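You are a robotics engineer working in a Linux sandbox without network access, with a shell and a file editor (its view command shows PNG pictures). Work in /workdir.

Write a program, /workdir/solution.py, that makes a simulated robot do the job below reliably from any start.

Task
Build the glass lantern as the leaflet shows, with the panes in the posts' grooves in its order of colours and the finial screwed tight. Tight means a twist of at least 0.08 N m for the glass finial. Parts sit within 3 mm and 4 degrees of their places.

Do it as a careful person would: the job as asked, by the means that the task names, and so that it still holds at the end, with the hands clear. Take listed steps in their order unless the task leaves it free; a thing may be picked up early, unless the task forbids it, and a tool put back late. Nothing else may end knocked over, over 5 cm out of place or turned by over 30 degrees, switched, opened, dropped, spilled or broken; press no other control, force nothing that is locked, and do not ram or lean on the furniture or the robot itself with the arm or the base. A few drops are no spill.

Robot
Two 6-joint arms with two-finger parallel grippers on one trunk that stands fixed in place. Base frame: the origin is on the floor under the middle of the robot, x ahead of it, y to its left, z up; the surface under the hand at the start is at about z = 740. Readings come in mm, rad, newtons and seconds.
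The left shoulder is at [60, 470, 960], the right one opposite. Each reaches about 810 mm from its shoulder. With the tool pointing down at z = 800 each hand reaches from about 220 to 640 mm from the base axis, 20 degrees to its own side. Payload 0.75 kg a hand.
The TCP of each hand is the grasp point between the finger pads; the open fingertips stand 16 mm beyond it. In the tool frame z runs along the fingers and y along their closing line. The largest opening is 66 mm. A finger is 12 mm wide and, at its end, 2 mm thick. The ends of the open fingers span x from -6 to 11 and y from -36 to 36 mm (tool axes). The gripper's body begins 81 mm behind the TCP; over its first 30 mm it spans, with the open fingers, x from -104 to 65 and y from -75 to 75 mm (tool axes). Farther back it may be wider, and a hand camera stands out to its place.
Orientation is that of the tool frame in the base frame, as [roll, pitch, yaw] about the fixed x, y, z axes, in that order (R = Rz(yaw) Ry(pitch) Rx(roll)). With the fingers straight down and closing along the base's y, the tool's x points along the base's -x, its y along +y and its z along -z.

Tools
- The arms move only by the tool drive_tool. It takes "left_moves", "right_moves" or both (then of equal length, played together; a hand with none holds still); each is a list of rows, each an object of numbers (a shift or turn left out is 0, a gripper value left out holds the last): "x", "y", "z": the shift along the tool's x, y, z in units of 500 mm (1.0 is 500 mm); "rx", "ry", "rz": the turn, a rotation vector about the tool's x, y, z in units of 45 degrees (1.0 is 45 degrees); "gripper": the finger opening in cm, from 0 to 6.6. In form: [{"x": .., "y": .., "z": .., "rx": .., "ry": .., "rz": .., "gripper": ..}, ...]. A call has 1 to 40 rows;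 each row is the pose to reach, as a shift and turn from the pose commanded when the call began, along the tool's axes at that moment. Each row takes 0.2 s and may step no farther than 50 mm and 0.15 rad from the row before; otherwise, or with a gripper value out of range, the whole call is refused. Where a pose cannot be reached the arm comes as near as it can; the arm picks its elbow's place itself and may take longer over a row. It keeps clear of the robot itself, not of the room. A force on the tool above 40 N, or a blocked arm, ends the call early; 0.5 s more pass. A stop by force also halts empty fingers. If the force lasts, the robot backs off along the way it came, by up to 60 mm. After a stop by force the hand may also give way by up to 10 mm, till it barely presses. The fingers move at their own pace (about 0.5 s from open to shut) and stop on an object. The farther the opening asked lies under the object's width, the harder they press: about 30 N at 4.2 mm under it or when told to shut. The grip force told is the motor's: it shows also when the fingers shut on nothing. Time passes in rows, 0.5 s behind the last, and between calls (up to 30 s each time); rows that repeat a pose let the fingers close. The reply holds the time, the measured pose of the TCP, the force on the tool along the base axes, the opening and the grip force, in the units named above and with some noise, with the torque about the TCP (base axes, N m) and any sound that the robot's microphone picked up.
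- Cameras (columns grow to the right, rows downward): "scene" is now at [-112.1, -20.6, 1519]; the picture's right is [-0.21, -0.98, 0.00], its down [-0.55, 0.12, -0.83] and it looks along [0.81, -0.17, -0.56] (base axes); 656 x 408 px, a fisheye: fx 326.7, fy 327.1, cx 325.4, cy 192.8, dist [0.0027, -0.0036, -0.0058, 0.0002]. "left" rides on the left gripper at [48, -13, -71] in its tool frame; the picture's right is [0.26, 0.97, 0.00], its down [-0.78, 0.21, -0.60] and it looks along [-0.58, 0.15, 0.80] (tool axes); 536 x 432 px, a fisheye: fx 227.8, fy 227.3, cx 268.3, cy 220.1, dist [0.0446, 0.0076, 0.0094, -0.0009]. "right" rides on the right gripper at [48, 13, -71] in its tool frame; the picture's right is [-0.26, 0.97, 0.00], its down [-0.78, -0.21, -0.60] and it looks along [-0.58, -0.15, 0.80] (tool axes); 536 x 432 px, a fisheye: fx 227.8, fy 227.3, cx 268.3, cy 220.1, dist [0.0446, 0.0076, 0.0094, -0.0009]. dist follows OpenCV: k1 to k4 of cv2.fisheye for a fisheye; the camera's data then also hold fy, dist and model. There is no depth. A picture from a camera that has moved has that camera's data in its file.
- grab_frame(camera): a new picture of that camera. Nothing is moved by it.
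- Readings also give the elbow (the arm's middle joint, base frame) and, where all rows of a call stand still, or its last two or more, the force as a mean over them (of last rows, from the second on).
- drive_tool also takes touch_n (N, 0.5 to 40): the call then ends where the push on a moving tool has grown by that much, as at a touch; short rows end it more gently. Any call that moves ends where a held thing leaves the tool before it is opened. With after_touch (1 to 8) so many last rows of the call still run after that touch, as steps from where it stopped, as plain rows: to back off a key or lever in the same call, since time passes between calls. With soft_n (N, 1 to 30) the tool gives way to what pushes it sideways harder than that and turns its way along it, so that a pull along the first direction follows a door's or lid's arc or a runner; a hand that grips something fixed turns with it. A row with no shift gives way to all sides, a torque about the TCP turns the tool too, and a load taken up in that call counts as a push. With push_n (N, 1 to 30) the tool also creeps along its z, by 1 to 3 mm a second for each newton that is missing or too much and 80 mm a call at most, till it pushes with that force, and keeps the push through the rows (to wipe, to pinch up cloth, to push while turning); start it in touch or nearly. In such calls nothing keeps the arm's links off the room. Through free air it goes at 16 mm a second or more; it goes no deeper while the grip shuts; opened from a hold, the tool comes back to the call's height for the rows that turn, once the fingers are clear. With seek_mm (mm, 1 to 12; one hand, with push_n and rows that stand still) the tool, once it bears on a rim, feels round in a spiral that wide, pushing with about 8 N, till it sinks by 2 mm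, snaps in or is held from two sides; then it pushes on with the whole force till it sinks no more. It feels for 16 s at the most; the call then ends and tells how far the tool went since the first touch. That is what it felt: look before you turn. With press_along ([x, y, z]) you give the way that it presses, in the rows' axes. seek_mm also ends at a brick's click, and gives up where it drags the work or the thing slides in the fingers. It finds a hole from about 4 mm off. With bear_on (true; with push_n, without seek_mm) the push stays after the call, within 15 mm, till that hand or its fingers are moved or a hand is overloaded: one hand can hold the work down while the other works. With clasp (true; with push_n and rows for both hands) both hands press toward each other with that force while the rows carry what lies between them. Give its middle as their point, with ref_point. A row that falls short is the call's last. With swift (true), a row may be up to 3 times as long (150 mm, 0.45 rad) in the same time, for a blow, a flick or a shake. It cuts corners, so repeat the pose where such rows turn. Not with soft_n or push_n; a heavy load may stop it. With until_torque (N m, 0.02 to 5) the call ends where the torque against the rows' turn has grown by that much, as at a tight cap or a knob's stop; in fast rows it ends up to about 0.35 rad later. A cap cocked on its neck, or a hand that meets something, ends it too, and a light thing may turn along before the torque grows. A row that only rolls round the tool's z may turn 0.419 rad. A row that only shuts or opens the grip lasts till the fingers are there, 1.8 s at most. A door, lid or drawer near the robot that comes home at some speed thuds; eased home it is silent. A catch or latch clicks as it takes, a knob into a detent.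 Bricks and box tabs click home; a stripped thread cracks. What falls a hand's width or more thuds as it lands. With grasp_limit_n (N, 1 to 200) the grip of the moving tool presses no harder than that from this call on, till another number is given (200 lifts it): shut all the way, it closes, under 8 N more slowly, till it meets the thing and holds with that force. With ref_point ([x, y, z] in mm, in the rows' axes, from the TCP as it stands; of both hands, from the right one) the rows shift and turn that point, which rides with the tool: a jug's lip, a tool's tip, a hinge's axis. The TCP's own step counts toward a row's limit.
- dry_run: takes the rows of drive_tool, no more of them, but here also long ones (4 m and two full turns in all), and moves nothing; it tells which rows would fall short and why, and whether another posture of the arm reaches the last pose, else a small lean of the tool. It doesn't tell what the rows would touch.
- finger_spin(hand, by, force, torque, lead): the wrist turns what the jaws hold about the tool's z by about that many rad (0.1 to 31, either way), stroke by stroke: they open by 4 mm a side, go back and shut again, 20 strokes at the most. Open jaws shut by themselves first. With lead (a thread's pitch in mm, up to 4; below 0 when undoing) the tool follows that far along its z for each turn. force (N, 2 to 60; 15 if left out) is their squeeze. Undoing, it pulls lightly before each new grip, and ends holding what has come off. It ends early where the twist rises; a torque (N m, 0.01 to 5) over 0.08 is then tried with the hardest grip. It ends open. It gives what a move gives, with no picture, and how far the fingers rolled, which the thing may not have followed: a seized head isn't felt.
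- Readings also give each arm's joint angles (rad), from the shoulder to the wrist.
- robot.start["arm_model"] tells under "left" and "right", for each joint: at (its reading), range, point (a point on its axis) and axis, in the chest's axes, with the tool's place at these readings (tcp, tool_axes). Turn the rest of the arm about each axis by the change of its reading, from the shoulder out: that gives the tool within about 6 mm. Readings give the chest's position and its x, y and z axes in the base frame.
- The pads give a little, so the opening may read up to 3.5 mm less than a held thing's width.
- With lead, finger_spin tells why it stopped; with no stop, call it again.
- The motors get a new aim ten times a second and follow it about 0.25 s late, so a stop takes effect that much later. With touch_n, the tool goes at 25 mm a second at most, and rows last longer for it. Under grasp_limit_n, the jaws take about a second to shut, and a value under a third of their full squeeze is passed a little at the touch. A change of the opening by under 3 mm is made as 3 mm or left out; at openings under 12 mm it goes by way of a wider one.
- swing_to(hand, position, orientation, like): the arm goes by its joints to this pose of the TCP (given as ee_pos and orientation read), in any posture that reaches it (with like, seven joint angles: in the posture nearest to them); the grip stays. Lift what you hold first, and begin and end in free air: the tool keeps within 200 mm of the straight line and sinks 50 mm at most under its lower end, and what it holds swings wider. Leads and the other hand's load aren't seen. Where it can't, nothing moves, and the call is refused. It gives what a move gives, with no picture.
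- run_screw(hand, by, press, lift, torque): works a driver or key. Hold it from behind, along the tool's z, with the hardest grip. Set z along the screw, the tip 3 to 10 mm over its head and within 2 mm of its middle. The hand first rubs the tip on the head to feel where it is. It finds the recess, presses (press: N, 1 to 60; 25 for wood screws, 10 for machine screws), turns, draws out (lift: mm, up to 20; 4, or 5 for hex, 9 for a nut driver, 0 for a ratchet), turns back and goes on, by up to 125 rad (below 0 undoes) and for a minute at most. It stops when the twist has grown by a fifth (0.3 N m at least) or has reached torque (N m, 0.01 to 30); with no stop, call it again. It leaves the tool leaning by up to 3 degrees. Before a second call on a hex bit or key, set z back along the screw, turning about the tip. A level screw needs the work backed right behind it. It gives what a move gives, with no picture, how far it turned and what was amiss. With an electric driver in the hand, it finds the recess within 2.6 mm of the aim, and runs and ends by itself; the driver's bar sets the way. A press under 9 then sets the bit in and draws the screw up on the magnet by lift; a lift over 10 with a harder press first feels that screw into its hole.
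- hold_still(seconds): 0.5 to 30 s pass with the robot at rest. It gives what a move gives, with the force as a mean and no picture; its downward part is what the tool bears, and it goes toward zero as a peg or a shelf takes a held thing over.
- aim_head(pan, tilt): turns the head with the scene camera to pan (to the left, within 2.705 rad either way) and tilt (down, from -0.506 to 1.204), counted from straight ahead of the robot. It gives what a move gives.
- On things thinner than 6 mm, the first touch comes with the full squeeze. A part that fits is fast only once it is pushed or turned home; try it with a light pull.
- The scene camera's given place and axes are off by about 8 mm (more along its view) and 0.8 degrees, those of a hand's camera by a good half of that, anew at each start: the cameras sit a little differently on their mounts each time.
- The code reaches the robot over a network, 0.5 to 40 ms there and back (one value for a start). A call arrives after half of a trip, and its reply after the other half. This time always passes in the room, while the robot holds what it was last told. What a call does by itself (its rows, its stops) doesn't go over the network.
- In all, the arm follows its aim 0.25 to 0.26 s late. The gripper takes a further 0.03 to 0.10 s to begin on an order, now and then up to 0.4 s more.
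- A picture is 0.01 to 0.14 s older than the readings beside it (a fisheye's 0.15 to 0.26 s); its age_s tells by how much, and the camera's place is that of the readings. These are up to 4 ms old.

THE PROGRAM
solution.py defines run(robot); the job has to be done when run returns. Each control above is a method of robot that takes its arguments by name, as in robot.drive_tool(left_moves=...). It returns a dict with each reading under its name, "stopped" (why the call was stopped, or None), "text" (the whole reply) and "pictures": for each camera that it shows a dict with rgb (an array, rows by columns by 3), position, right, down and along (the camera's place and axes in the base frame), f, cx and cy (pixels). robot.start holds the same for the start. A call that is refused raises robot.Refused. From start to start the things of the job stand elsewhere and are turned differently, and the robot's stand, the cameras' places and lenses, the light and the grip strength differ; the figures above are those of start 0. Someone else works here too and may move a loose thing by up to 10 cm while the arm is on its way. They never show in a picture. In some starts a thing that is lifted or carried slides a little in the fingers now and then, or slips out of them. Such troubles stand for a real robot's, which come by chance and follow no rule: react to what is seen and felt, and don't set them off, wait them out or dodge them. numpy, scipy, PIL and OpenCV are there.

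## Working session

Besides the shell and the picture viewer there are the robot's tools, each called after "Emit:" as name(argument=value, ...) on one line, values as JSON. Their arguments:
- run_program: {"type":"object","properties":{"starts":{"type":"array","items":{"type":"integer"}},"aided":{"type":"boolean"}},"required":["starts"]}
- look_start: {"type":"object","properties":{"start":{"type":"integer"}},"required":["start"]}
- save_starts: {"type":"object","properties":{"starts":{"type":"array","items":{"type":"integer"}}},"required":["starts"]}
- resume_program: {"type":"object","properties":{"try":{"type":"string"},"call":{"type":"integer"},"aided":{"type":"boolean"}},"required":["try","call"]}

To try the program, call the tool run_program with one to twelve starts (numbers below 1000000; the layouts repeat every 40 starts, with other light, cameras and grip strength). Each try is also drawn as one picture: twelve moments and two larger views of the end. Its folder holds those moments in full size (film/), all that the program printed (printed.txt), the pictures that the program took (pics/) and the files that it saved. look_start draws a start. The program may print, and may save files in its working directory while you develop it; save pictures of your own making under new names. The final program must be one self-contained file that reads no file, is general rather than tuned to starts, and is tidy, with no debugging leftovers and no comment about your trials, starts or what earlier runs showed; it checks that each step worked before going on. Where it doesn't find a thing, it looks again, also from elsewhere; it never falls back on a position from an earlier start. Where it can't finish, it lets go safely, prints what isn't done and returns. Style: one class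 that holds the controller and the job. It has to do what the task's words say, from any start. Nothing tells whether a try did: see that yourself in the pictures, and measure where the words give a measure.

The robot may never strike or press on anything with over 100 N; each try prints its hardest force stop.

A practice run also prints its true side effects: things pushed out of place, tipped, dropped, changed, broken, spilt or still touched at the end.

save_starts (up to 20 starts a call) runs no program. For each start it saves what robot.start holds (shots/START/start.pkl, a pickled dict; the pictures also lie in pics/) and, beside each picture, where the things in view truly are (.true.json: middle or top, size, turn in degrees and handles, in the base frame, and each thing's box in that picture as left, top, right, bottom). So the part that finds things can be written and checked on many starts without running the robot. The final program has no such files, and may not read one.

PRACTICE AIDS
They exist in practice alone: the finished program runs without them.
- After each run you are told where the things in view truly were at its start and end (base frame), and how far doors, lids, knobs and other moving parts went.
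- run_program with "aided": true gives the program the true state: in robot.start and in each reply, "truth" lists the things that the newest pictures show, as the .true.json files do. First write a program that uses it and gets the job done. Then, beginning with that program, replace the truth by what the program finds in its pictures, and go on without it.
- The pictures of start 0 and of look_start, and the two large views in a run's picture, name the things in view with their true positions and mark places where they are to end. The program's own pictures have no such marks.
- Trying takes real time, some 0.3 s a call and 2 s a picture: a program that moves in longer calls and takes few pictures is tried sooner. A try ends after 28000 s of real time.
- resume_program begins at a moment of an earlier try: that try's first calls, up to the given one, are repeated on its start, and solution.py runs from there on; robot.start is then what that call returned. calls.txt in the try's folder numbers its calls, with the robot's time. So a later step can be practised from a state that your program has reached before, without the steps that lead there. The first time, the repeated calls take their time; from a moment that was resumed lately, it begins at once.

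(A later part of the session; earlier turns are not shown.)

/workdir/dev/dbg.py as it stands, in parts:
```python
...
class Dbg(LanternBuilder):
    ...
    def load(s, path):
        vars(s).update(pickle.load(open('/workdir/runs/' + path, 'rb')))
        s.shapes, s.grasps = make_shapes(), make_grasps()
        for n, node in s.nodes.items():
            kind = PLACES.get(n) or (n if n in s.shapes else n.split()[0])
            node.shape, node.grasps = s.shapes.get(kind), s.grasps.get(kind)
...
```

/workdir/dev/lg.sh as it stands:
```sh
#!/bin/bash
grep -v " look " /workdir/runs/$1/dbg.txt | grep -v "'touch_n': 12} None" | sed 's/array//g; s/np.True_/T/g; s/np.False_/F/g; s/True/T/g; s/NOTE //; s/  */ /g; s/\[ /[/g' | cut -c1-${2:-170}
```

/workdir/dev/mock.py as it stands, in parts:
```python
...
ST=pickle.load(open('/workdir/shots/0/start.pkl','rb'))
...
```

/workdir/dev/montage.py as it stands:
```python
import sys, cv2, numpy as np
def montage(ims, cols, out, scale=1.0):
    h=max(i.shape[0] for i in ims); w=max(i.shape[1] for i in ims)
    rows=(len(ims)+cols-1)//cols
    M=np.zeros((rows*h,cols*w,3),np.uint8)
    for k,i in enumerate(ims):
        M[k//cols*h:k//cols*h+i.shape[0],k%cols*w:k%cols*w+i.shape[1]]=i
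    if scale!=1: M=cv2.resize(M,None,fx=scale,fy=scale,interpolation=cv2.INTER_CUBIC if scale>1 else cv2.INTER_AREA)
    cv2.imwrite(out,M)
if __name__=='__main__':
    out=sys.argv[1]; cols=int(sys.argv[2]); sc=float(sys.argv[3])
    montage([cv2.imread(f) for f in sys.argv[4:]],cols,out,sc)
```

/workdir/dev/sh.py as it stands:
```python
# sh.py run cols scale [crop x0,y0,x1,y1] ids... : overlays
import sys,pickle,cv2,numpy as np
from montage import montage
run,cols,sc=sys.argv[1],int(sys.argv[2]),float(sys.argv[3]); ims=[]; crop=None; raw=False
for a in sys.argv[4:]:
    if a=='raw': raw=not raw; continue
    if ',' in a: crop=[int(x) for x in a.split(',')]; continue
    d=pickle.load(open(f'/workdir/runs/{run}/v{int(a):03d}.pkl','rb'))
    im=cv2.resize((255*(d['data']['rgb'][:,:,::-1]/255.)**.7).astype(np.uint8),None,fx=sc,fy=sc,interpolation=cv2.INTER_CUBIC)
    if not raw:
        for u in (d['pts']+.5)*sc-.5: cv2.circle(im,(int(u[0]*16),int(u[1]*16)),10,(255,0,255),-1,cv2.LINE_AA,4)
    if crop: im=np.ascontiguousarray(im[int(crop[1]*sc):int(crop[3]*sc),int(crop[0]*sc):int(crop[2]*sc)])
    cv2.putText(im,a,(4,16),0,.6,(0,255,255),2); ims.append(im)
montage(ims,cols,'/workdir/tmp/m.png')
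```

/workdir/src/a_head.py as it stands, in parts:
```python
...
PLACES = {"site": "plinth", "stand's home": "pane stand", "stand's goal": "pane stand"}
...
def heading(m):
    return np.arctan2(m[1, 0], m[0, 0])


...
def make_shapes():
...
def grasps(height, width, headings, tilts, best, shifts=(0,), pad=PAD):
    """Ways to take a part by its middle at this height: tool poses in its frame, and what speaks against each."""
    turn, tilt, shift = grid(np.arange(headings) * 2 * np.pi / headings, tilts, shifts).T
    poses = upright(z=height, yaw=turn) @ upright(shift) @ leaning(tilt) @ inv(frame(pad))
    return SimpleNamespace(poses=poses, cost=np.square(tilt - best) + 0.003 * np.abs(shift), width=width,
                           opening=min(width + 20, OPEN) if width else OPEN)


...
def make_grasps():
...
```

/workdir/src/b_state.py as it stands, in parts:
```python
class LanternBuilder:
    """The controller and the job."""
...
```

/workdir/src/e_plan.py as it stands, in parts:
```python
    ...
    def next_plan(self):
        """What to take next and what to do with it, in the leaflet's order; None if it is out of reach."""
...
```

```bash
cd /workdir; pkill -f "top -b" ; pkill -f "seq 1 200"; head -40 tmp/top.log | cut -c1-150; for s in 241 242 246 250 256 269; do echo == $s; dev/lg.sh 027_start$s 150 | grep -E "PLAN|SETBACK|search|DROP|jump" | cut -d' ' -f1- | sed 's/ F\( .*\)\?$//' | grep -v "PLAN pane\|PLAN tea light insert"; done
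```

```text
11:41:42
  PID USER      PR  NI    VIRT    RES    SHR S  %CPU  %MEM     TIME+ COMMAND
    1 root      10 -10   66908  14624  10076 S   0.0   0.4   0:54.34 /process_api --firecracker-init --addr 0.0.0.0:2024 --max-ws-buffer-size 32768 --
    2 root      20   0       0      0      0 S   0.0   0.0   0:00.00 [kthreadd]
    3 root      20   0       0      0      0 S   0.0   0.0   0:00.00 [pool_workqueue_release]
    4 root       0 -20       0      0      0 I   0.0   0.0   0:00.00 [kworker/R-rcu_gp]
    5 root       0 -20       0      0      0 I   0.0   0.0   0:00.00 [kworker/R-sync_wq]
    6 root       0 -20       0      0      0 I   0.0   0.0   0:00.00 [kworker/R-kvfree_rcu_reclaim]
    7 root       0 -20       0      0      0 I   0.0   0.0   0:00.00 [kworker/R-slub_flushwq]
11:42:42
  PID USER      PR  NI    VIRT    RES    SHR S  %CPU  %MEM     TIME+ COMMAND
    1 root      10 -10   70836  17360  10076 S   0.0   0.4   0:54.49 /process_api --firecracker-init --addr 0.0.0.0:2024 --max-ws-buffer-size 32768 --
    2 root      20   0       0      0      0 S   0.0   0.0   0:00.00 [kthreadd]
    3 root      20   0       0      0      0 S   0.0   0.0   0:00.00 [pool_workqueue_release]
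    4 root       0 -20       0      0      0 I   0.0   0.0   0:00.00 [kworker/R-rcu_gp]
    5 root       0 -20       0      0      0 I   0.0   0.0   0:00.00 [kworker/R-sync_wq]
    6 root       0 -20       0      0      0 I   0.0   0.0   0:00.00 [kworker/R-kvfree_rcu_reclaim]
    7 root       0 -20       0      0      0 I   0.0   0.0   0:00.00 [kworker/R-slub_flushwq]
11:43:42
  PID USER      PR  NI    VIRT    RES    SHR S  %CPU  %MEM     TIME+ COMMAND
 6108 root      20   0       0      0      0 I   4.9   0.0   0:00.18 [kworker/1:1-mm_percpu_wq]
    1 root      10 -10   74260  20036  10076 S   0.0   0.5   0:54.77 /process_api --firecracker-init --addr 0.0.0.0:2024 --max-ws-buffer-size 32768 --
    2 root      20   0       0      0      0 S   0.0   0.0   0:00.00 [kthreadd]
    3 root      20   0       0      0      0 S   0.0   0.0   0:00.00 [pool_workqueue_release]
    4 root       0 -20       0      0      0 I   0.0   0.0   0:00.00 [kworker/R-rcu_gp]
    5 root       0 -20       0      0      0 I   0.0   0.0   0:00.00 [kworker/R-sync_wq]
11:44:42
  PID USER      PR  NI    VIRT    RES    SHR S  %CPU  %MEM     TIME+ COMMAND
    1 root      10 -10   74164  20428  10076 S   0.0   0.5   0:55.07 /process_api --firecracker-init --addr 0.0.0.0:2024 --max-ws-buffer-size 32768 --
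    2 root      20   0       0      0      0 S   0.0   0.0   0:00.00 [kthreadd]
    3 root      20   0       0      0      0 S   0.0   0.0   0:00.00 [pool_workqueue_release]
    4 root       0 -20       0      0      0 I   0.0   0.0   0:00.00 [kworker/R-rcu_gp]
    5 root       0 -20       0      0      0 I   0.0   0.0   0:00.00 [kworker/R-sync_wq]
    6 root       0 -20       0      0      0 I   0.0   0.0   0:00.00 [kworker/R-kvfree_rcu_reclaim]
11:45:43
  PID USER      PR  NI    VIRT    RES    SHR S  %CPU  %MEM     TIME+ COMMAND
 6108 root      20   0       0      0      0 I   5.0   0.0   0:00.23 [kworker/1:1-virtio_vsock]
    1 root      10 -10   74196  20484  10076 S   0.0   0.5   0:55.38 /process_api --firecracker-init --addr 0.0.0.0:2024 --max-ws-buffer-size 32768 --
== 241
[4 9s] search plinth (446,88,740) 1.71
[4 9s] search roof (386,285,740) 1.61
[4 9s] search pane stand (389,-138,740) 1.55
[4 9s] search post stand (548,345,740) 1.36
[13 26s] search tea light (300,156,740) 1.54 (704,-54,740) 0.89 (656,121,740) 0.95 (738,-181,740) 0.84
[13 26s] search finial (572,81,740) 1.51 (700,118,740) 0.77 (694,82,740) 0.81 (382,22,740) 0.87
[13 26s] PLAN plinth set_down left 0.55 0.15 [314. 48. 740.]
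[31 51s] PLAN finial set_down left 0.4 0.45 [505. 150. 740.]
[65 102s] jump tea light [-0.2 0.9 -0.4 2. -0.1 -0. ] 1.01 1.06
[69 108s] PLAN post 0 insert left 0.55 0.15 [-43. -43. 10.]
[89 144s] jump post 0 [-5. -2. 0. -1.2 2.9 -0. ] 0.88 1.02
[93 154s] PLAN post 1 insert left 0.55 0.15 [43. -43. 10.]
[112 185s] jump post 1 [-2.8 -2. -0.1 -1.1 1.5 -0.3] 0.97 1.02
[116 194s] PLAN post 2 insert left 0.55 0.15 [43. 43. 10.]
[138 234s] PLAN post 3 insert left 0.55 0.15 [-43. 43. 10.]
[155 262s] jump post 3 [-1.3 -2.6 -0. -1.4 0.8 0.5] 0.97 1.02
[185 320s] jump pane stand [-0.1 1.4 0.2 0. -0.1 0.3] 0.67 0.75
[243 416s] jump pane stand [0.2 2.8 0.2 -0. -0. -0.1] 0.74 1.03
[282 480s] PLAN roof insert left 0.55 0.15 [0. 0. 131.]
[298 499s] jump roof [0.3 0.4 1.9 1.6 -1.1 0. ] 0.85 0.95
[307 515s] PLAN finial start_thread left 0.55 0.0 [0. 0. 176.5]
== 242
[4 9s] search plinth (380,86,740) 1.70
[4 9s] search roof (413,375,740) 1.47
[4 9s] search pane stand (596,-25,740) 1.60
[4 9s] search post stand (531,362,740) 1.42
[13 30s] search tea light (352,-47,740) 1.60 (726,252,740) 0.88 (728,328,740) 0.92 (727,146,740) 0.87
[13 30s] search finial (716,-183,740) 1.77 (692,78,740) 0.90 (232,-341,740) 0.73 (689,16,740) 0.00
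[13 30s] PLAN tea light set_down right 0.55 0.15 [330. -400. 740.]
[30 60s] PLAN plinth set_down left 0.55 0.15 [350. 12. 740.]
[49 88s] PLAN plinth set_down left 0.55 0.15 [350. 12. 740.]
[70 119s] jump pane stand [0.3 -2.2 0.2 0. -0. 0.6] 0.69 0.77
[81 138s] PLAN plinth set_down left 0.55 0.15 [350. 0. 740.]
[123 208s] PLAN plinth set_down left 0.55 0.15 [350. -12. 740.]
[128 222s] jump pane stand [-1.7 0.3 0.4 -0.1 0. -0.4] 0.7 0.82
[144 238s] PLAN post 0 insert left 0.45 0.6 [43. -43. 10.]
[161 267s] jump post 0 [-0.9 -0.2 -2. -0.2 0.6 -0.4] 0.82 0.87
[170 289s] PLAN post 1 insert left 0.54 0.3 [43. 43. 10.]
[183 309s] jump pane stand [0.4 -0.5 0.1 0. 0.1 -0.2] 0.76 0.8
[188 322s] jump post 1 [-0.6 -3.1 -0. -1.7 0.4 0.6] 1.02 1.08
[194 327s] jump post 1 [0. -0.3 2.1 -0.2 -0. 0.4] 0.93 0.98
[201 347s] PLAN post 2 insert left 0.54 0.3 [-43. -43. 10.]
[216 368s] jump post 2 [0.3 -1. -3.8 -0.6 -0.1 0.2] 0.94 0.99
[221 380s] jump post 2 [-1.1 -5.3 4.7 -2.8 0.6 -0.2] 0.82 0.92
[225 384s] jump pane stand [2.1 -0.6 0.2 -0. 0. 0.2] 0.72 0.83
[233 402s] PLAN post 3 insert left 0.55 0.15 [-43. 43. 10.]
[251 431s] jump post 3 [1.9 -3.3 0.2 -1.6 -0.8 1.2] 0.91 1.01
[283 494s] jump pane 1 [-0.2 0.9 0.4 0.5 -0. -0.1] 0.87 0.93
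[314 544s] jump pane 2 [-0.2 0.3 -4.5 0.2 0.1 0.2] 0.95 1.1
[318 550s] jump pane stand [1.2 2.4 -0.1 -0. 0. 0.8] 0.77 0.84
[331 567s] jump pane stand [-1.9 -0.8 -0. -0. 0. 1.7] 0.73 0.91
[351 604s] jump pane stand [1. 1.5 -0.1 -0.2 -0. -1.4] 0.67 0.73
[364 621s] jump pane 3 [0.7 0.6 -7.6 0.4 -0.3 0.1] 0.92 1.11
[382 655s] PLAN finial set_down right -0.05 0.75 [480. -400. 740.]
[413 701s] SETBACK the pane stand is not seen where it should be
[419 709s] search pane stand (498,-36,740) 1.76
[419 709s] PLAN roof insert left 0.53 0.3 [0. 0. 131.]
[444 747s] PLAN finial start_thread right 0.31 0.0 [0. 0. 176.5]
== 246
[4 9s] search plinth (491,-3,740) 1.71
[4 9s] search roof (305,136,740) 1.66
[4 9s] search pane stand (396,-198,740) 1.56
[4 9s] search post stand (486,246,740) 1.34
[13 25s] search tea light (621,-144,740) 1.57 (630,200,740) 0.98 (757,223,740) 0.93 (651,320,740) 0.94
[13 25s] search finial (275,-78,740) 1.78 (660,245,740) 1.04 (647,27,740) 0.83 (561,-24,740) 0.91
[13 25s] PLAN roof set_down left 0.55 0.15 [305. 300. 740.]
[31 49s] PLAN finial set_down left 0.5 0.3 [430. 400. 740.]
[47 77s] PLAN plinth set_down left 0.48 0.45 [314. 24. 740.]
[87 143s] PLAN post 2 insert left 0.54 0.3 [43. -43. 10.]
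[109 192s] PLAN post 0 insert left 0.55 0.15 [-43. -43. 10.]
[133 234s] PLAN post 1 insert left 0.55 0.15 [43. 43. 10.]
[150 262s] jump post 1 [-1.7 -1.6 -0.7 -0.9 1.2 -0.6] 1.05 1.09
[154 271s] PLAN post 3 insert left 0.55 0.15 [-43. 43. 10.]
[188 326s] jump post 3 [-5.8 -1.1 0.3 -0.6 3.1 -0.4] 0.97 1.1
[190 328s] jump pane stand [4.3 0.5 0.3 0.1 0.1 -1.5] 0.73 0.78
[196 339s] jump post 3 [-4.9 1.1 0.4 0.5 2.6 -0.7] 0.91 1.04
[212 371s] jump pane stand [-6.1 -2.6 -0.8 0.6 0.1 2.1] 0.55 0.8
[252 433s] jump pane stand [-0.6 -6.1 -0. -0. 0. 0.9] 0.76 0.87
[274 480s] jump pane stand [0.3 4.3 -0.2 0.2 -0. -1.5] 0.63 0.76
[332 571s] PLAN roof insert left 0.55 0.15 [0. 0. 131.]
[349 597s] jump post 3 [0.1 0.1 -1. 0.2 0.8 -1. ] 0.69 0.76
[357 613s] PLAN finial start_thread left 0.53 0.0 [0. 0. 176.5]
== 250
[4 8s] search plinth (520,-19,740) 1.74
[4 8s] search roof (352,95,740) 1.61
[4 8s] search pane stand (508,-256,740) 1.59
[4 8s] search post stand (537,211,740) 1.62
[13 24s] search tea light (320,-50,740) 1.59 (664,87,740) 0.90 (680,34,740) 0.90 (687,-41,740) 0.76
[13 24s] search finial (340,-162,740) 1.38 (702,68,740) 0.95 (741,-137,740) 0.92 (763,-98,740) 0.86
[13 24s] PLAN tea light set_down right 0.55 0.15 [280. -300. 740.]
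[34 57s] PLAN finial set_down right 0.55 0.0 [355. -400. 740.]
[50 82s] PLAN plinth set_down right 0.48 0.45 [302. -60. 740.]
[52 87s] jump pane stand [0.2 3. 0.2 -0. -0. 0.1] 0.78 0.84
[92 140s] PLAN post 3 insert left 0.41 0.6 [43. -43. 10.]
[116 184s] jump post 3 [-9.7 3.6 -0.2 2. 5.5 0.3] 0.85 1.08
[118 186s] jump post 3 [-0.4 -2.6 1.3 -1.4 -0.1 -0.4] 1.01 1.09
[125 202s] jump post 3 [5.5 -2.6 0.5 -1.5 -3. -1.1] 0.98 1.13
[134 220s] jump post 3 [-2. 3.1 0.1 1.8 1. 0.3] 1.03 1.1
[138 229s] PLAN post 2 insert left 0.51 0.45 [-43. -43. 10.]
[162 269s] PLAN post 0 insert left 0.54 0.3 [43. 43. 10.]
[180 301s] jump post 0 [-1.4 -4.2 0.3 -2.1 0.9 -0.8] 1.0 1.06
[184 310s] PLAN post 1 insert left 0.55 0.15 [-43. 43. 10.]
[202 339s] jump post 1 [2.9 -1.2 0. -0.7 -1.6 0.2] 0.97 1.04
[330 540s] jump roof [-0.4 3.6 -0. -0. 0. -0. ] 0.63 0.7
[330 540s] PLAN roof insert left 0.5 0.3 [0. 0. 131.]
[344 566s] jump roof [-1.9 2.2 -1.9 -1.2 -0.5 -0.1] 0.78 0.85
[345 566s] jump roof [1.8 -2.7 1.9 1.1 0.5 0.2] 0.99 1.06
[347 568s] jump roof [-0.5 0.5 -1.3 -1.1 -0.5 0. ] 0.87 0.92
[356 584s] PLAN finial start_thread right 0.55 0.0 [0. 0. 176.5]
[361 596s] SETBACK the finial is not seen where it should be
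[367 603s] search finial (365,-481,740) 1.72 (745,-138,740) 0.82 (707,78,740) 0.80 (247,50,740) 0.74
[367 603s] PLAN finial start_thread right 0.55 0.0 [0. 0. 176.5]
== 256
[4 8s] search plinth (360,-8,740) 1.72
[4 8s] search roof (386,263,740) 1.53
[4 8s] search pane stand (537,-174,740) 1.60
[4 8s] search post stand (587,234,740) 1.33
[13 26s] search tea light (668,-187,740) 1.63 (744,-290,740) 0.72 (742,-256,740) 0.85 (733,28,740) 0.82
[13 26s] search finial (637,28,740) 1.78 (757,-2,740) 0.88 (216,-396,740) 0.71 (215,-322,740) 0.79
[13 26s] PLAN plinth set_down left 0.55 0.15 [362. 36. 740.]
[36 62s] jump post stand [3.8 -4.5 0.8 0. -0.1 3.1] 0.68 0.78
[43 74s] jump post stand [-0.9 8.1 -1.1 -0. 0.1 -4.8] 0.7 0.88
[73 119s] PLAN post 1 insert left 0.51 0.3 [-43. -43. 10.]
[87 146s] jump post 1 [1.4 0.2 -3.3 0.1 -0.6 -0.7] 0.91 1.02
[98 169s] PLAN post 0 insert left 0.52 0.3 [43. -43. 10.]
[121 203s] PLAN post 2 insert left 0.54 0.3 [43. 43. 10.]
[132 217s] jump pane stand [-0.5 -0.3 -0.1 -0. 0. 0.7] 0.65 0.71
[139 232s] jump post 2 [-0.7 -3.5 0.6 -1.5 0.5 1.2] 1.02 1.1
[143 240s] PLAN post 3 insert left 0.54 0.3 [-43. 43. 10.]
[165 271s] jump post 3 [-1.4 -6.1 -0.1 -3.6 0.8 0.6] 0.84 0.98
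[212 352s] jump pane 0 [-5.9 -0.6 -2.5 -0.5 3.2 0.1] 0.69 0.98
[232 390s] jump pane stand [-0.7 -0.4 1. 0. -0.1 -0.7] 0.74 0.83
[293 483s] PLAN finial set_down left -0.34 0.83 [405. 400. 740.]
[327 537s] PLAN roof insert left 0.55 0.15 [0. 0. 131.]
[349 571s] jump roof [0.9 1.8 -0.7 0.3 -0.2 2.8] 1.01 1.05
[352 576s] jump roof [-1. -1.4 0.1 -2.6 1.8 0.2] 0.9 1.08
[366 596s] PLAN finial start_thread left 0.37 0.0 [0. 0. 176.5]
== 269
[4 8s] search plinth (384,61,740) 1.73
[4 8s] search roof (400,337,740) 1.55
[4 8s] search pane stand (552,-95,740) 1.61
[4 8s] search post stand (605,288,740) 1.50
[13 28s] search tea light (438,-177,740) 1.28 (704,77,740) 0.94 (705,131,740) 0.96 (727,190,740) 0.84
[16 38s] search tea light (435,-176,740) 1.38 (707,123,740) 1.01 (693,-37,740) 0.98 (704,77,740) 0.93
[16 38s] search finial (549,52,740) 1.77 (732,-95,740) 0.95 (742,115,740) 1.24 (220,-271,740) 0.85
[16 38s] PLAN tea light set_down right 0.55 0.15 [330. -400. 740.]
[32 61s] PLAN plinth set_down left 0.55 0.15 [374. 72. 740.]
[51 91s] PLAN plinth set_down left 0.53 0.3 [350. -48. 740.]
[100 166s] PLAN post 3 insert left 0.37 0.75 [43. 43. 10.]
[117 195s] jump pane stand [-4.4 -3.4 -0.3 -0. 0.1 0.2] 0.7 0.78
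[119 197s] jump pane stand [6.5 6.9 -1.2 0.1 0.1 0.4] 0.71 0.78
[124 211s] jump post 3 [-3.4 1.1 0.1 0.6 1.9 -0.4] 0.9 0.96
[128 220s] PLAN post 2 insert left 0.45 0.6 [43. -43. 10.]
[146 250s] jump post 2 [0.1 -3.8 -0. -2. 0. 0.8] 0.89 0.95
[150 260s] PLAN post 1 insert left 0.53 0.3 [-43. 43. 10.]
[167 280s] jump post 1 [0.6 -0.9 1.5 0.5 0. 0.8] 0.92 0.99
[175 298s] PLAN post 0 insert left 0.55 0.15 [-43. -43. 10.]
[177 301s] SETBACK the grooves of post 0 face another way
[183 308s] PLAN post 0 insert left 0.55 0.15 [-43. -43. 10.]
[185 312s] SETBACK the grooves of post 0 face another way
[191 319s] PLAN post 0 insert left 0.55 0.15 [-43. -43. 10.]
[193 323s] SETBACK the grooves of post 0 face another way
[199 329s] PLAN post 0 insert left 0.55 0.15 [-43. -43. 10.]
[201 334s] SETBACK the grooves of post 0 face another way
[207 340s] PLAN post 0 insert left 0.55 0.15 [-43. -43. 10.]
[241 400s] jump pane stand [-2.3 -5.2 -1.2 -0.1 0. 0.1] 0.65 0.86
[268 442s] jump pane stand [1.6 3.9 0.5 0. -0. -0.4] 0.73 1.06
[297 488s] jump pane stand [-2.7 1.3 -0.7 0. -0. 0.6] 0.76 0.85
[303 496s] jump pane stand [1.7 0.2 -0.3 -0. -0. 1.7] 0.76 0.89
[342 564s] jump pane 1 [19.4 0.4 10.3 0.4 -9.7 -0.2] 0.64 0.82
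[346 571s] SETBACK the pane 1 is not in its seat
[358 592s] jump pane 1 [-0.5 -0. -4.1 -0. -1.2 0.3] 0.74 0.87
[363 601s] jump pane 1 [-3.4 0.2 -4.3 0.2 2.5 0. ] 1.05 1.1
[383 636s] PLAN finial set_down right -0.22 0.75 [355. -225. 740.]
[399 661s] PLAN roof insert left 0.48 0.45 [0. 0. 131.]
[425 701s] PLAN finial start_thread right 0.52 0.0 [0. 0. 176.5]
```

View /workdir/runs/027_start242/film.png

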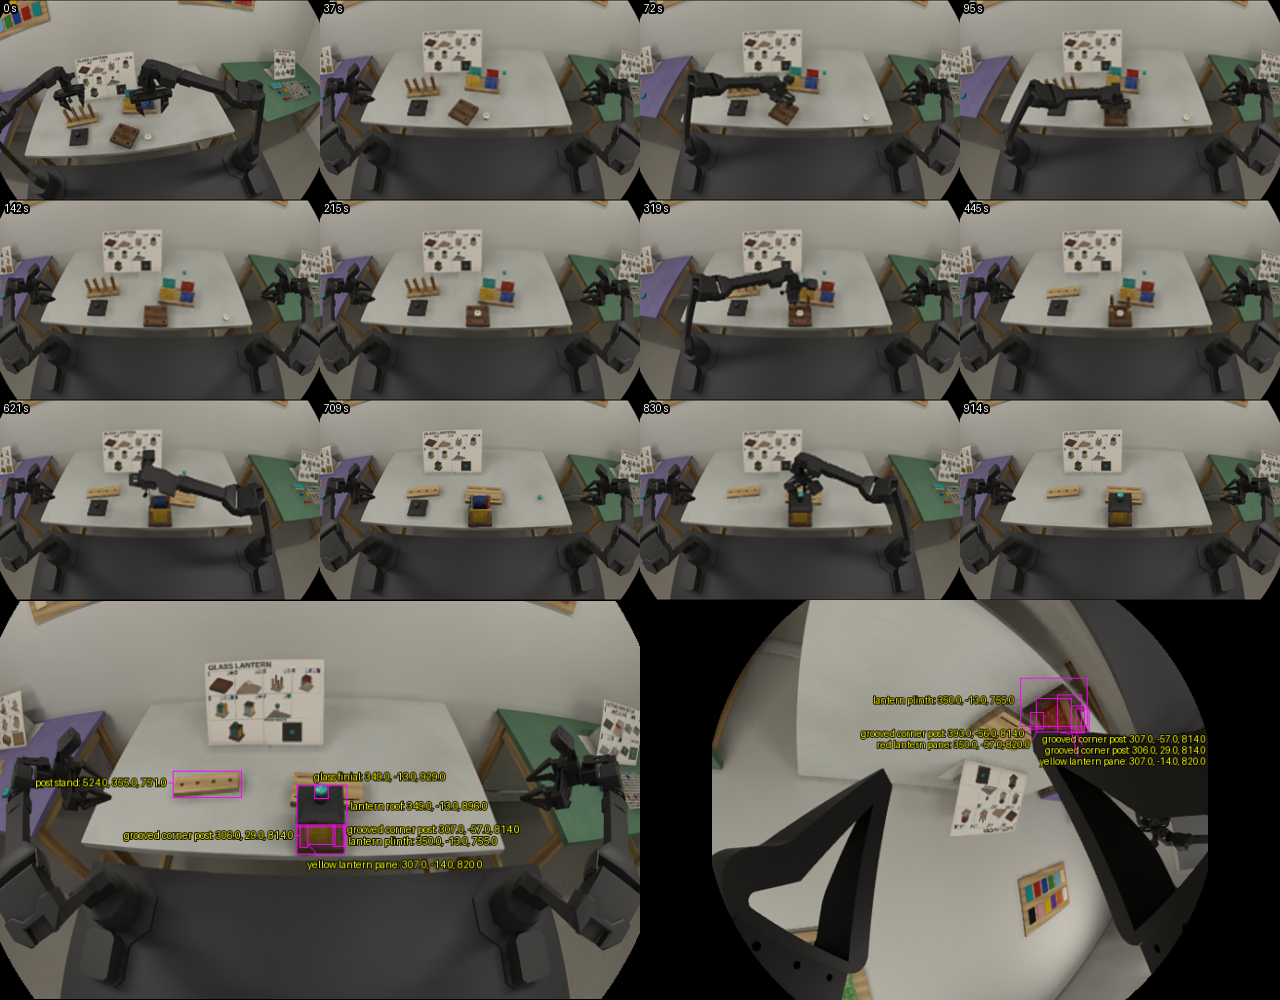

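```bash
cd /workdir; dev/lg.sh 027_start269 170 | grep -E "grooves|PLAN post" ; grep -A3 "PLAN post 0" runs/027_start269/dbg.txt | grep " look " | cut -c1-200; echo; dev/lg.sh 027_start269 190 | sed -n '/^\[31[0-9]/,/^\[383/p'; echo; dev/lg.sh 027_start242 170 | grep -E "PLAN|REPLY|SETB" | head -12;  sed -n '/^\[40[0-9]/,/^\[419/p' runs/027_start242/dbg.txt | cut -c1-250
```

```text
[13 28s] grooves post 0 [25.3 14.5 10.4 9.1] 0 F [-3.1 2.3 -0.4]
[13 28s] grooves post 1 [24.9 16.4 7.3 6.3] 0 F [-3.1 2.3 -0.4]
[13 28s] grooves post 2 [7.4 15.5 22. 6.1] 1 F [-3.1 2.3 -0.4]
[13 28s] grooves post 3 [11.9 4.9 3.8 12.6] 3 F [-3.1 2.3 -0.4]
[100 166s] PLAN post 3 insert left 0.37 0.75 [43. 43. 10.] F [0.4 0. -0.7]
[103 178s] grooves post 3 [12.5 11.2 5.1 4.4] 0 F [-2.2 1.5 -0.2]
[128 220s] PLAN post 2 insert left 0.45 0.6 [43. -43. 10.] F [-0.3 0.3 -2.6]
[130 223s] grooves post 2 [13.5 15. 5.2 6.5] 0 F [0.9 -0.5 -0.6]
[150 260s] PLAN post 1 insert left 0.53 0.3 [-43. 43. 10.] F [0.5 0. -1.6]
[152 264s] grooves post 1 [13.4 9.9 2.2 2.1] 0 F [-0.2 0.2 1. ]
[175 298s] PLAN post 0 insert left 0.55 0.15 [-43. -43. 10.] F [0.2 0.4 -1.1]
[177 301s] grooves post 0 [4. 13. 4.6 5.1] 1 F [1.4 -0.1 -0.5]
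[177 301s] SETBACK the grooves of post 0 face another way F [1.4 -0.1 -0.5]
[183 308s] PLAN post 0 insert left 0.55 0.15 [-43. -43. 10.] F
[185 312s] grooves post 0 [9.8 4.4 4.7 12.2] 3 F [-2.7 0.2 -0.7]
[185 312s] SETBACK the grooves of post 0 face another way F [-2.7 0.2 -0.7]
[191 319s] PLAN post 0 insert left 0.55 0.15 [-43. -43. 10.] F
[193 323s] grooves post 0 [4.5 12.2 4.6 4.9] 1 F [-4.2 0.6 -0.4]
[193 323s] SETBACK the grooves of post 0 face another way F [-4.2 0.6 -0.4]
[199 329s] PLAN post 0 insert left 0.55 0.15 [-43. -43. 10.] F
[201 334s] grooves post 0 [10. 5.3 4.9 12.7] 3 F [-2.9 0.3 -0.3]
[201 334s] SETBACK the grooves of post 0 face another way F [-2.9 0.3 -0.3]
[207 340s] PLAN post 0 insert left 0.55 0.15 [-43. -43. 10.] F
[209 344s] grooves post 0 [5.2 13.2 4.4 5.4] 0 F [-4.1 1. -0.6]
[177 301s] look 71 left roof 302 q0.80 c0.95 s1, post stand 253 q0.84 c0.95 s9, post 0 102 q0.82 c0.96 s1
[185 312s] look 75 left post stand 336 q0.80 c0.95 s7, post 0 107 q0.74 c0.97 s4
[193 323s] look 79 left roof 295 q0.80 c0.96 s4, post stand 263 q0.79 c0.95 s9, post 0 106 q0.70 c0.96 s2
[201 334s] look 83 left post stand 340 q0.81 c0.96 s3, post 0 107 q0.73 c0.97 s1
[209 344s] look 87 left roof 302 q0.81 c0.95 s2, post stand 263 q0.81 c0.96 s6, post 0 106 q0.76 c0.96 s1
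[211 347s] look 88 left roof 260 q0.79 c0.93 s2, post stand 296 q0.87 c0.91 s15, post 0 158 q0.87 c0.96 s11

[311 514s] go (38.5, 0, 65, 0) [-0.6 0.5 51.1 0.2 -0. -0.2] [-42.7 43.2] [T, T, T] F [0. 0.1 0. ]
[313 518s] go (38.5, 0, 108, 0) [-1. -0.5 7. -0.3 0.2 0.3] [-44.2 42.8] [T, T, T] F [0.3 0.2 -0.1]
[314 520s] home [0.1 -1.1 0.3 0.1 -0. 0.1] F [0.3 -0.4 5. ]
[317 524s] seated pane 2 [0.1 -0.9 0.3 -0.1 -0. -0. ] F [1.2 -0.4 -2. ]
[317 524s] DUMP 317
[317 524s] PLAN pane 1 glaze right 0.35 0.6 [-43. 0. 24.] F [1.2 -0.4 -2. ]
[323 530s] pick pane 1 [-0.4 0.2 0.6 0.1 0.4 0.2] F [0. 0.5 1.4]
[324 532s] width 3.1 33.0 F [-0.5 -0.2 2.2]
[328 539s] side 1 F [1.6 3.7 -1.4]
[330 541s] go (28, 0, -8, 0.2) [-10. -0.2 130.2 -0.4 11.5 -0.2] [43. -42.5] [T, None, T] F [0.7 4.1 -0.3]
[332 543s] go (28, 0, 8, 0.2) [-10.3 0.1 116.2 -0.2 11.6 0.1] [43. -41.7] [T, None, T] F [0.6 0.3 -1. ]
[334 549s] go (44, 0, 8, 0.17) [4.3 1.3 113.3 0.2 9.8 0.1] [43. -42.3] [T, None, T] F [-0.4 0.6 -1.3]
[336 553s] go (38.5, 0, 11, 0) [-0.2 0.5 105.6 0.2 0.1 0.1] [43. -42.3] [T, None, T] F [-0.7 -3.2 0. ]
[338 558s] go (38.5, 0, 20, 0) [-0.4 -0.3 94.3 -0.3 -0.2 -0.2] [43.4 -42.4] [T, T, T] F [-1. -2.5 -1. ]
[340 561s] go (38.5, 0, 65, 0) [-0.5 0.4 51.3 -0.1 0.1 -0.4] [42.9 -41.1] [T, T, T] F [0.2 0.1 -0.5]
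[342 564s] jump pane 1 [19.4 0.4 10.3 0.4 -9.7 -0.2] 0.64 0.82 F [0. -0.2 0. ]
[342 564s] go (38.5, 0, 108, 0) [19.2 -0. 19.3 0.5 -9.8 0.2] [43.4 -41.1] [T, T, None] F [0. -0.2 0. ]
[343 564s] REPLY drive_tool {'touch_n': 12} stopped in row 14 (right hand): the force on the tool changed by as much as was asked; the commanded pose now lies on the row's line, as far along
[343 568s] home [3.6 -1.6 9.1 0. -1.5 0.4] F [-0.4 -1.2 3. ]
[346 571s] seated pane 1 [3.2 -1.4 8.9 0.3 -1.6 -0.8] F [0.8 -0.1 -0.8]
[346 571s] SETBACK the pane 1 is not in its seat F [0.8 -0.1 -0.8]
[352 581s] DUMP 352
[352 581s] PLAN pane 1 glaze right 0.5 0.45 [-43. 0. 24.] F
[358 592s] jump pane 1 [-0.5 -0. -4.1 -0. -1.2 0.3] 0.74 0.87 F [0.3 -0.6 0.5]
[360 594s] pick pane 1 [-0.5 -0.9 1.2 -0. 0.1 0. ] F [-1. -3.4 0.4]
[361 595s] width 3.1 33.1 F [-1.5 -2.8 0.4]
[363 601s] jump pane 1 [-3.4 0.2 -4.3 0.2 2.5 0. ] 1.05 1.1 F [-0.3 -0.1 -1.8]
[365 603s] side 1 F [0.7 1.1 -1.8]
[367 604s] go (28, 0, -8, 0.2) [-8.2 -1.5 130.4 0. 11.6 0.2] [43. -43.2] [T, None, T] F [0.6 4.1 -0.7]
[369 606s] go (28, 0, 8, 0.2) [-11.1 -0.1 116.9 -0.3 11.5 -0.2] [43.7 -42.5] [T, T, T] F [0.8 0.7 0.3]
[371 612s] go (44, 0, 8, 0.17) [4.8 0.5 114.1 0.1 9.8 0.3] [48.3 -42.6] [T, T, T] F [-0.8 -2.1 -1.2]
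[373 617s] go (38.5, 0, 11, 0) [0.7 -0.3 103.3 -0. 0.1 0.1] [44. -42.4] [T, T, T] F [-1.5 -3.6 -1.2]
[375 622s] go (38.5, 0, 20, 0) [-1.2 -0.6 94.8 -0.3 0. -0.2] [43.6 -42.5] [T, T, T] F [-1.4 -2.8 -0.7]
[377 626s] go (38.5, 0, 65, 0) [-0.9 -0.1 51.6 0. 0. -0.2] [43. -41.8] [T, T, T] F [0.1 -0.3 -0.2]
[379 629s] go (38.5, 0, 108, 0) [-0.1 -0.1 7.8 -0.3 -0. -0. ] [42.8 -42.4] [T, T, T] F [0.7 0.7 -1.1]
[380 632s] home [0.2 0.6 0.2 0.1 0.2 -0.1] F [-1.4 -1.3 4.8]
[383 636s] seated pane 1 [0.2 0.7 0.3 -0.1 0.2 0.1] F [-0.3 0.1 -1.2]

[13 30s] PLAN tea light set_down right 0.55 0.15 [330. -400. 740.] F [-2.5 2. -0.7]
[30 60s] PLAN plinth set_down left 0.55 0.15 [350. 12. 740.] F [0. 0. -1.]
[49 88s] PLAN plinth set_down left 0.55 0.15 [350. 12. 740.] F [0.3 -0.8 -1.3]
[67 108s] PLAN pane stand drag right 0.51 0.45 [483.8 -122.5 740. ] F [0. 0.7 -1.3]
[78 126s] REPLY drive_tool {'touch_n': 25} None | right joints allow a turn about the tool's z of: [4.363, -1.571]
[81 138s] PLAN plinth set_down left 0.55 0.15 [350. 0. 740.] F [2.3 0.6 -1. ]
[100 165s] PLAN tea light insert right 0.55 0.15 [0. 0. 24.] F [-0.1 1.6 -0.8]
[123 208s] PLAN plinth set_down left 0.55 0.15 [350. -12. 740.] F [0.2 0. -1.1]
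[144 238s] PLAN post 0 insert left 0.45 0.6 [43. -43. 10.] F [0.3 0.2 -1.3]
[170 289s] PLAN post 1 insert left 0.54 0.3 [43. 43. 10.] F [-0.1 1.3 -1.1]
[201 347s] PLAN post 2 insert left 0.54 0.3 [-43. -43. 10.] F [-0.8 0.4 -2.4]
[233 402s] PLAN post 3 insert left 0.55 0.15 [-43. 43. 10.] F [0.2 0.3 -1.1]
[403 683s] look 167 right pane stand 57 q0.96 c0.65 s1, finial 133 q0.72 c0.93 s2
[403 683s] DUMP 403
[403 683s] NOTE PLAN pane stand drag right 0.54 0.45 [591.8 -33.  740. ] F [ 1.9 -0.3 -1.7]
[405 686s] look 168 right roof 65 q0.75 c0.82 s3, pane stand 223 q0.95 c0.89 s3, post stand 55 q0.87 c0.55 s1
[407 688s] look 169 right roof 73 q0.59 c0.86 s0, pane stand 222 q0.94 c0.76 s3, post stand 54 q0.83 c0.40 s1
[409 690s] look 170 right roof 74 q0.79 c0.73 s0, pane stand 183 q0.89 c0.53 s4, post stand 54 q0.80 c0.30 s0
[409 690s] NOTE pick pane stand [-0.5  0.8 -0.6 -0.2 -0.  -0.1] F [ 0.6 -0.2  1.4]
[410 690s] REPLY drive_tool {'touch_n': 25} None | right joints allow a turn about the tool's z of: [4.189, -1.745]
[413 701s] look 171 right pane stand 205 q0.18 c0.26 s2 NO, post stand 57 q0.90 c0.52 s1
[413 701s] NOTE SETBACK the pane stand is not seen where it should be F [ 3.7  1.  -1.1]
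[417 709s] look 172 scene plinth 62 q0.91 c0.73 s1, roof 146 q0.65 c0.95 s1, pane stand 92 q0.50 c0.36 s1, post stand 86 q0.91 c0.81 s0, finial 27 q0.87 c0.94 s0
[418 709s] look 173 left plinth 68 q0.81 c0.54 s5, roof 280 q0.79 c0.91 s2, pane stand 61 q0.34 c0.24 s1 NO, post stand 141 q0.87 c0.89 s2
[419 709s] look 174 right plinth 69 q0.81 c0.61 s1, pane stand 92 q0.41 c0.33 s0 NO, finial 34 q0.88 c0.93 s2
```

```bash
cd /workdir/dev; python - <<'EOF'
import pickle,glob,numpy as np
np.set_printoptions(precision=1,suppress=True)
last=None
for f in sorted(glob.glob('/workdir/runs/027_start242/v*.pkl')):
    d=pickle.load(open(f,'rb'))
    for t in d['truth']:
        if t['name']=='pane stand':
            c=(t['centre'],t['yaw'])
            if last is None or np.abs(np.subtract(c[0],last[0])).max()>2: print(f[-8:],c,d['poses']['pane stand'][:3,3]); last=c
print(t.keys())
EOF
python sh.py 027_start242 3 0.9 168 170 171 172 173 174; cat ../runs/027_start242/printed.txt; ls ../runs/027_start242 | grep -v "^v\|state"
```

```text
v004.pkl ([590.0, -32.0, 753.0], -99.0) [593.7 -34.9 740. ]
v031.pkl ([487.0, -117.0, 753.0], -99.0) [ 488.1 -117.3  740. ]
v150.pkl ([484.0, -118.0, 753.0], -100.0) [ 486.2 -117.8  739.9]
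v171.pkl ([498.0, -37.0, 753.0], -93.0) [596.1 -43.7 740. ]
dict_keys(['name', 'centre', 'size', 'yaw', 'tilt', 'foot_top_z'])
Setback: the pane stand is not seen where it should be
The lantern is built.
calls.txt
dbg.txt
film
film.png
log.pkl
pics
printed.txt
solution.py
```

View /workdir/tmp/m.png

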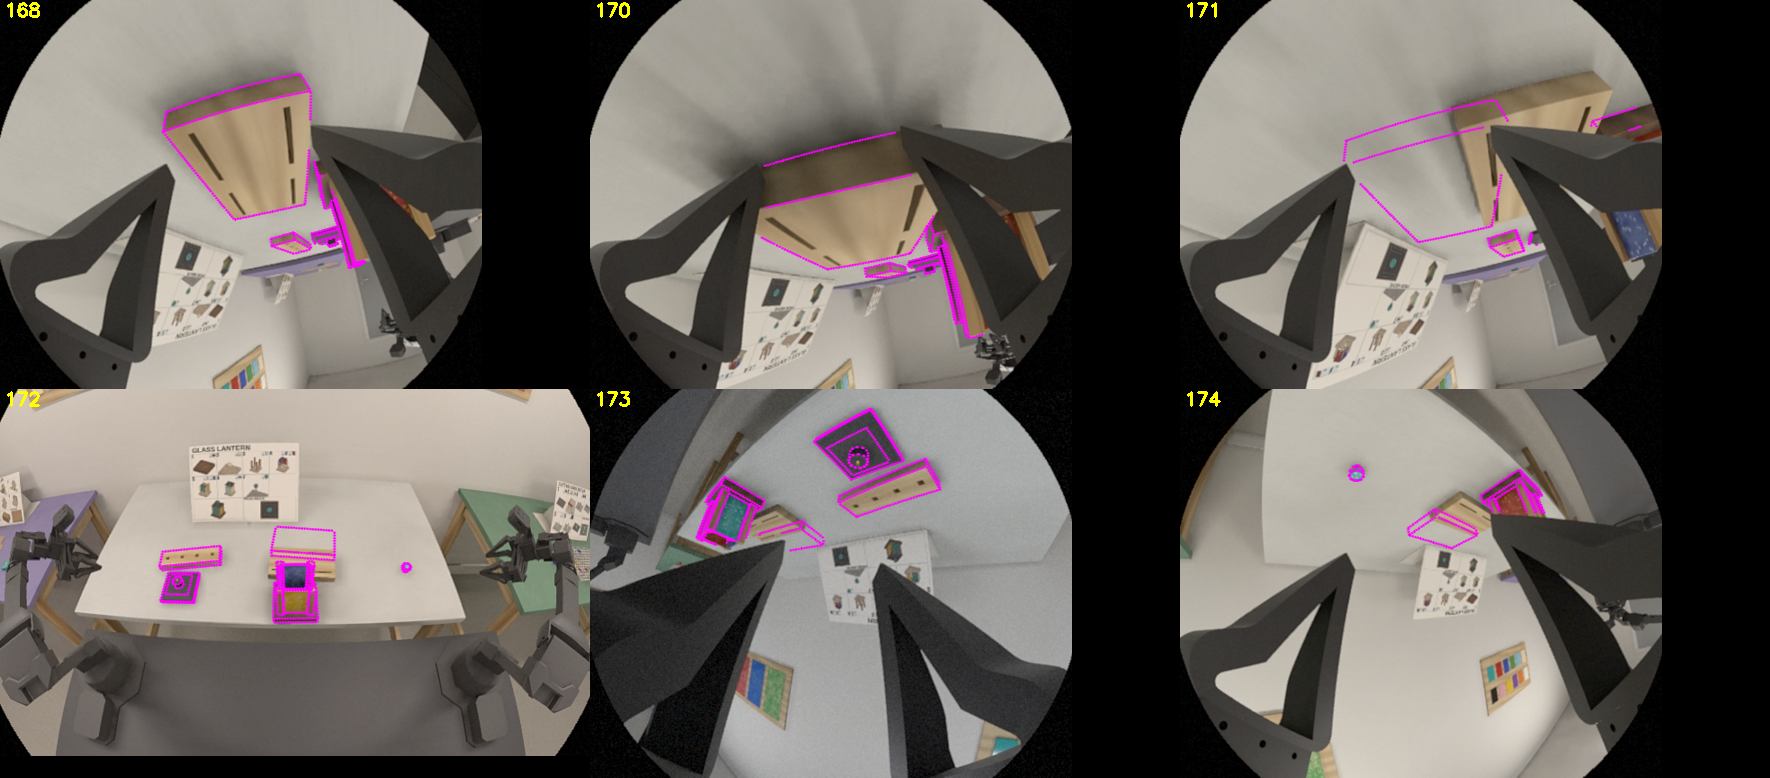

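```bash
cd /workdir/dev; cat p3s.sh p3.py; cat > st.py <<'EOF'
from mock import *
def state(path):
    b=LanternBuilder(SimpleNamespace(start=ST)); vars(b).update(pickle.load(open('/workdir/runs/'+path,'rb')))
    b.shapes,b.grasps=make_shapes(),make_grasps()
    for n,node in b.nodes.items():
        kind=PLACES.get(n) or (n if n in b.shapes else n.split()[0]); node.shape,node.grasps=b.shapes.get(kind),b.grasps.get(kind)
    return b
EOF
python - <<'EOF'
from st import *
import sys
for c in (30,49,67,81,100,123,144):
    b=state(f'027_start242/state{c}.pkl')
    def prof(fr,ev,arg):
        if ev=='return' and fr.f_code.co_name=='choose_site':
            L=fr.f_locals; i=L['total'].argmin(); i=i or 1+L['total'][1:].argmin()
            for k in (0,i): print(c,k,L['sites'][k,:2,3],round(np.degrees(heading(L['sites'][k]))%90),'tot',L['total'][k].round(2),'gap',L['gaps'][k].round(),'posts',np.array(L['posts'])[:,k].min(1),'panes',np.array(L['panes'])[:,k].min(1),[v[k].round(2) for v in L['screwing'].values()])
    sys.setprofile(prof); b.next_plan(); sys.setprofile(None)
EOF
grep -n "jump pane [0-9]" ../runs/027_start2{42,56}/dbg.txt -A1 | cut -c1-200
```

```text
#!/bin/bash
cd /workdir/dev; python p3.py $@ > ../tmp/p3.txt; grep -E "NONE|:-?[0-9]([ (])|:-|:[12][0-9][ (]" ../tmp/p3.txt | sed -E 's/ [lr][0-9]:[45][0-9]//g'
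from mock import *
import lay
ims=[]
def sim(k,verbose=True):
    b=mock(k); o=f'{k:2d} '; t0=time.time()
    for i in range(30):
        p=b.next_plan()
        if p is None: o+='NONE!!'; break
        f=p.finish.__name__; n=p.name
        tag={'set_down':n[:3]+'>','drag':'DRAG'}.get(f,n[0].upper()+' ' if n in LOOSE else '')
        o+=f'{tag}{p.hand[0]}{tilt(p)*10:.0f}:{p.score*100:.0f}'
        if f=='drag': o+='(%.0f,%.0f)'%tuple((p.seat-b.pose(n))[:2,3]); b.pulls+=bool(p.options.width)
        if n=='plinth': o+='(%.0f,%.0f)'%tuple(p.seat[:2,3])
        o+=' '
        if f in('set_down','drag'): b.nodes[n].pose=p.seat@upright(*np.random.normal(size=2)*1.5,0,np.random.normal()*.01)
        else: b.nodes[n].parent,b.nodes[n].pose='plinth',p.seat; b.seated.add(n)
        if n=='finial' and f!='set_down': break
    return o+f' {time.time()-t0:.0f}s'
if __name__=='__main__':
    from multiprocessing import Pool
    with Pool(2) as P:
        for o in P.imap(sim,map(int,sys.argv[1:]) if sys.argv[1:] else range(40)): print(o)
30 0 [378.37  78.94] 60 tot 5.17 gap 33.0 posts [0. 0. 0. 0.] panes [0.02 0.02 0.02 0.02] [np.float64(0.0), np.float64(0.73)]
30 12 [350.  12.] 0 tot 0.88 gap 18.0 posts [0. 0. 0. 0.] panes [0.01 0.   0.   0.  ] [np.float64(0.14), np.float64(0.32)]
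49 0 [353.39  10.08] 0 tot 0.92 gap 15.0 posts [0. 0. 0. 0.] panes [0.01 0.   0.   0.  ] [np.float64(0.18), np.float64(0.33)]
49 12 [350.  12.] 0 tot 0.86 gap 19.0 posts [0. 0. 0. 0.] panes [0.01 0.   0.   0.  ] [np.float64(0.14), np.float64(0.32)]
67 0 [350.15  11.48] 0 tot 0.81 gap 19.0 posts [0. 0. 0. 0.] panes [0.01 0.   0.   0.  ] [np.float64(0.14), np.float64(0.31)]
67 12 [350.  12.] 0 tot 0.86 gap 19.0 posts [0. 0. 0. 0.] panes [0.01 0.   0.   0.  ] [np.float64(0.14), np.float64(0.31)]
81 0 [349.33  11.47] 90 tot 0.8 gap 23.0 posts [0. 0. 0. 0.] panes [0.01 0.   0.   0.  ] [np.float64(0.14), np.float64(0.31)]
81 11 [350.   0.] 0 tot 0.77 gap 20.0 posts [0. 0. 0. 0.] panes [0.01 0.   0.   0.  ] [np.float64(0.28), np.float64(0.16)]
100 0 [350.45  -1.03] 90 tot 0.69 gap 19.0 posts [0. 0. 0. 0.] panes [0.01 0.   0.   0.  ] [np.float64(0.32), np.float64(0.15)]
100 11 [350.   0.] 0 tot 0.77 gap 20.0 posts [0. 0. 0. 0.] panes [0.01 0.   0.   0.  ] [np.float64(0.29), np.float64(0.16)]
123 0 [350.54  -0.66] 0 tot 0.69 gap 19.0 posts [0. 0. 0. 0.] panes [0.01 0.   0.   0.  ] [np.float64(0.3), np.float64(0.15)]
123 10 [350. -12.] 0 tot 0.43 gap 18.0 posts [0. 0. 0. 0.] panes [0.01 0.   0.   0.  ] [np.float64(0.73), np.float64(0.07)]
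144 0 [350.   -13.03] 0 tot 0.35 gap 17.0 posts [0. 0. 0. 0.] panes [0.01 0.   0.   0.  ] [np.float64(0.73), np.float64(0.07)]
144 11 [350.   0.] 0 tot 0.76 gap 19.0 posts [0. 0. 0. 0.] panes [0.01 0.   0.   0.  ] [np.float64(0.29), np.float64(0.16)]
../runs/027_start242/dbg.txt:228:[283 494s] NOTE jump pane 1 [-0.2  0.9  0.4  0.5 -0.  -0.1] 0.87 0.93 F [0.4 0.5 0.4]
../runs/027_start242/dbg.txt-229-[283 494s] look 115 right plinth 111 q0.86 c0.58 s1, pane stand 79 q0.78 c0.72 s1, pane 1 164 q0.77 c0.52 s0, post 0 59 q0.91 c0.79 s3, post 1 141 q0.88 c0.40 s2
--
../runs/027_start242/dbg.txt:262:[314 544s] NOTE jump pane 2 [-0.2  0.3 -4.5  0.2  0.1  0.2] 0.95 1.1 F [ 0.4 -0.8  0.6]
../runs/027_start242/dbg.txt-263-[314 544s] look 129 right plinth 109 q0.85 c0.58 s2, pane 2 96 q0.91 c0.61 s0, post 2 178 q0.80 c0.90 s10
--
../runs/027_start242/dbg.txt:314:[364 621s] NOTE jump pane 3 [ 0.7  0.6 -7.6  0.4 -0.3  0.1] 0.92 1.11 F [ 1.8  4.6 -0.8]
../runs/027_start242/dbg.txt-315-[364 621s] look 151 right pane stand 89 q0.94 c0.89 s5, post stand 111 q0.89 c0.89 s5, pane 3 194 q0.93 c0.62 s0
--
../runs/027_start256/dbg.txt:188:[212 352s] NOTE jump pane 0 [-5.9 -0.6 -2.5 -0.5  3.2  0.1] 0.69 0.98 F [-1.  -1.5 -0.6]
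../runs/027_start256/dbg.txt-189-[212 352s] look 88 right plinth 70 q0.88 c0.77 s5, roof 176 q0.83 c0.96 s0, pane stand 302 q0.78 c0.88 s4, post stand 136 q0.96 c0.91 s0, pane 0 213 q0.92 c0.21 s0
```

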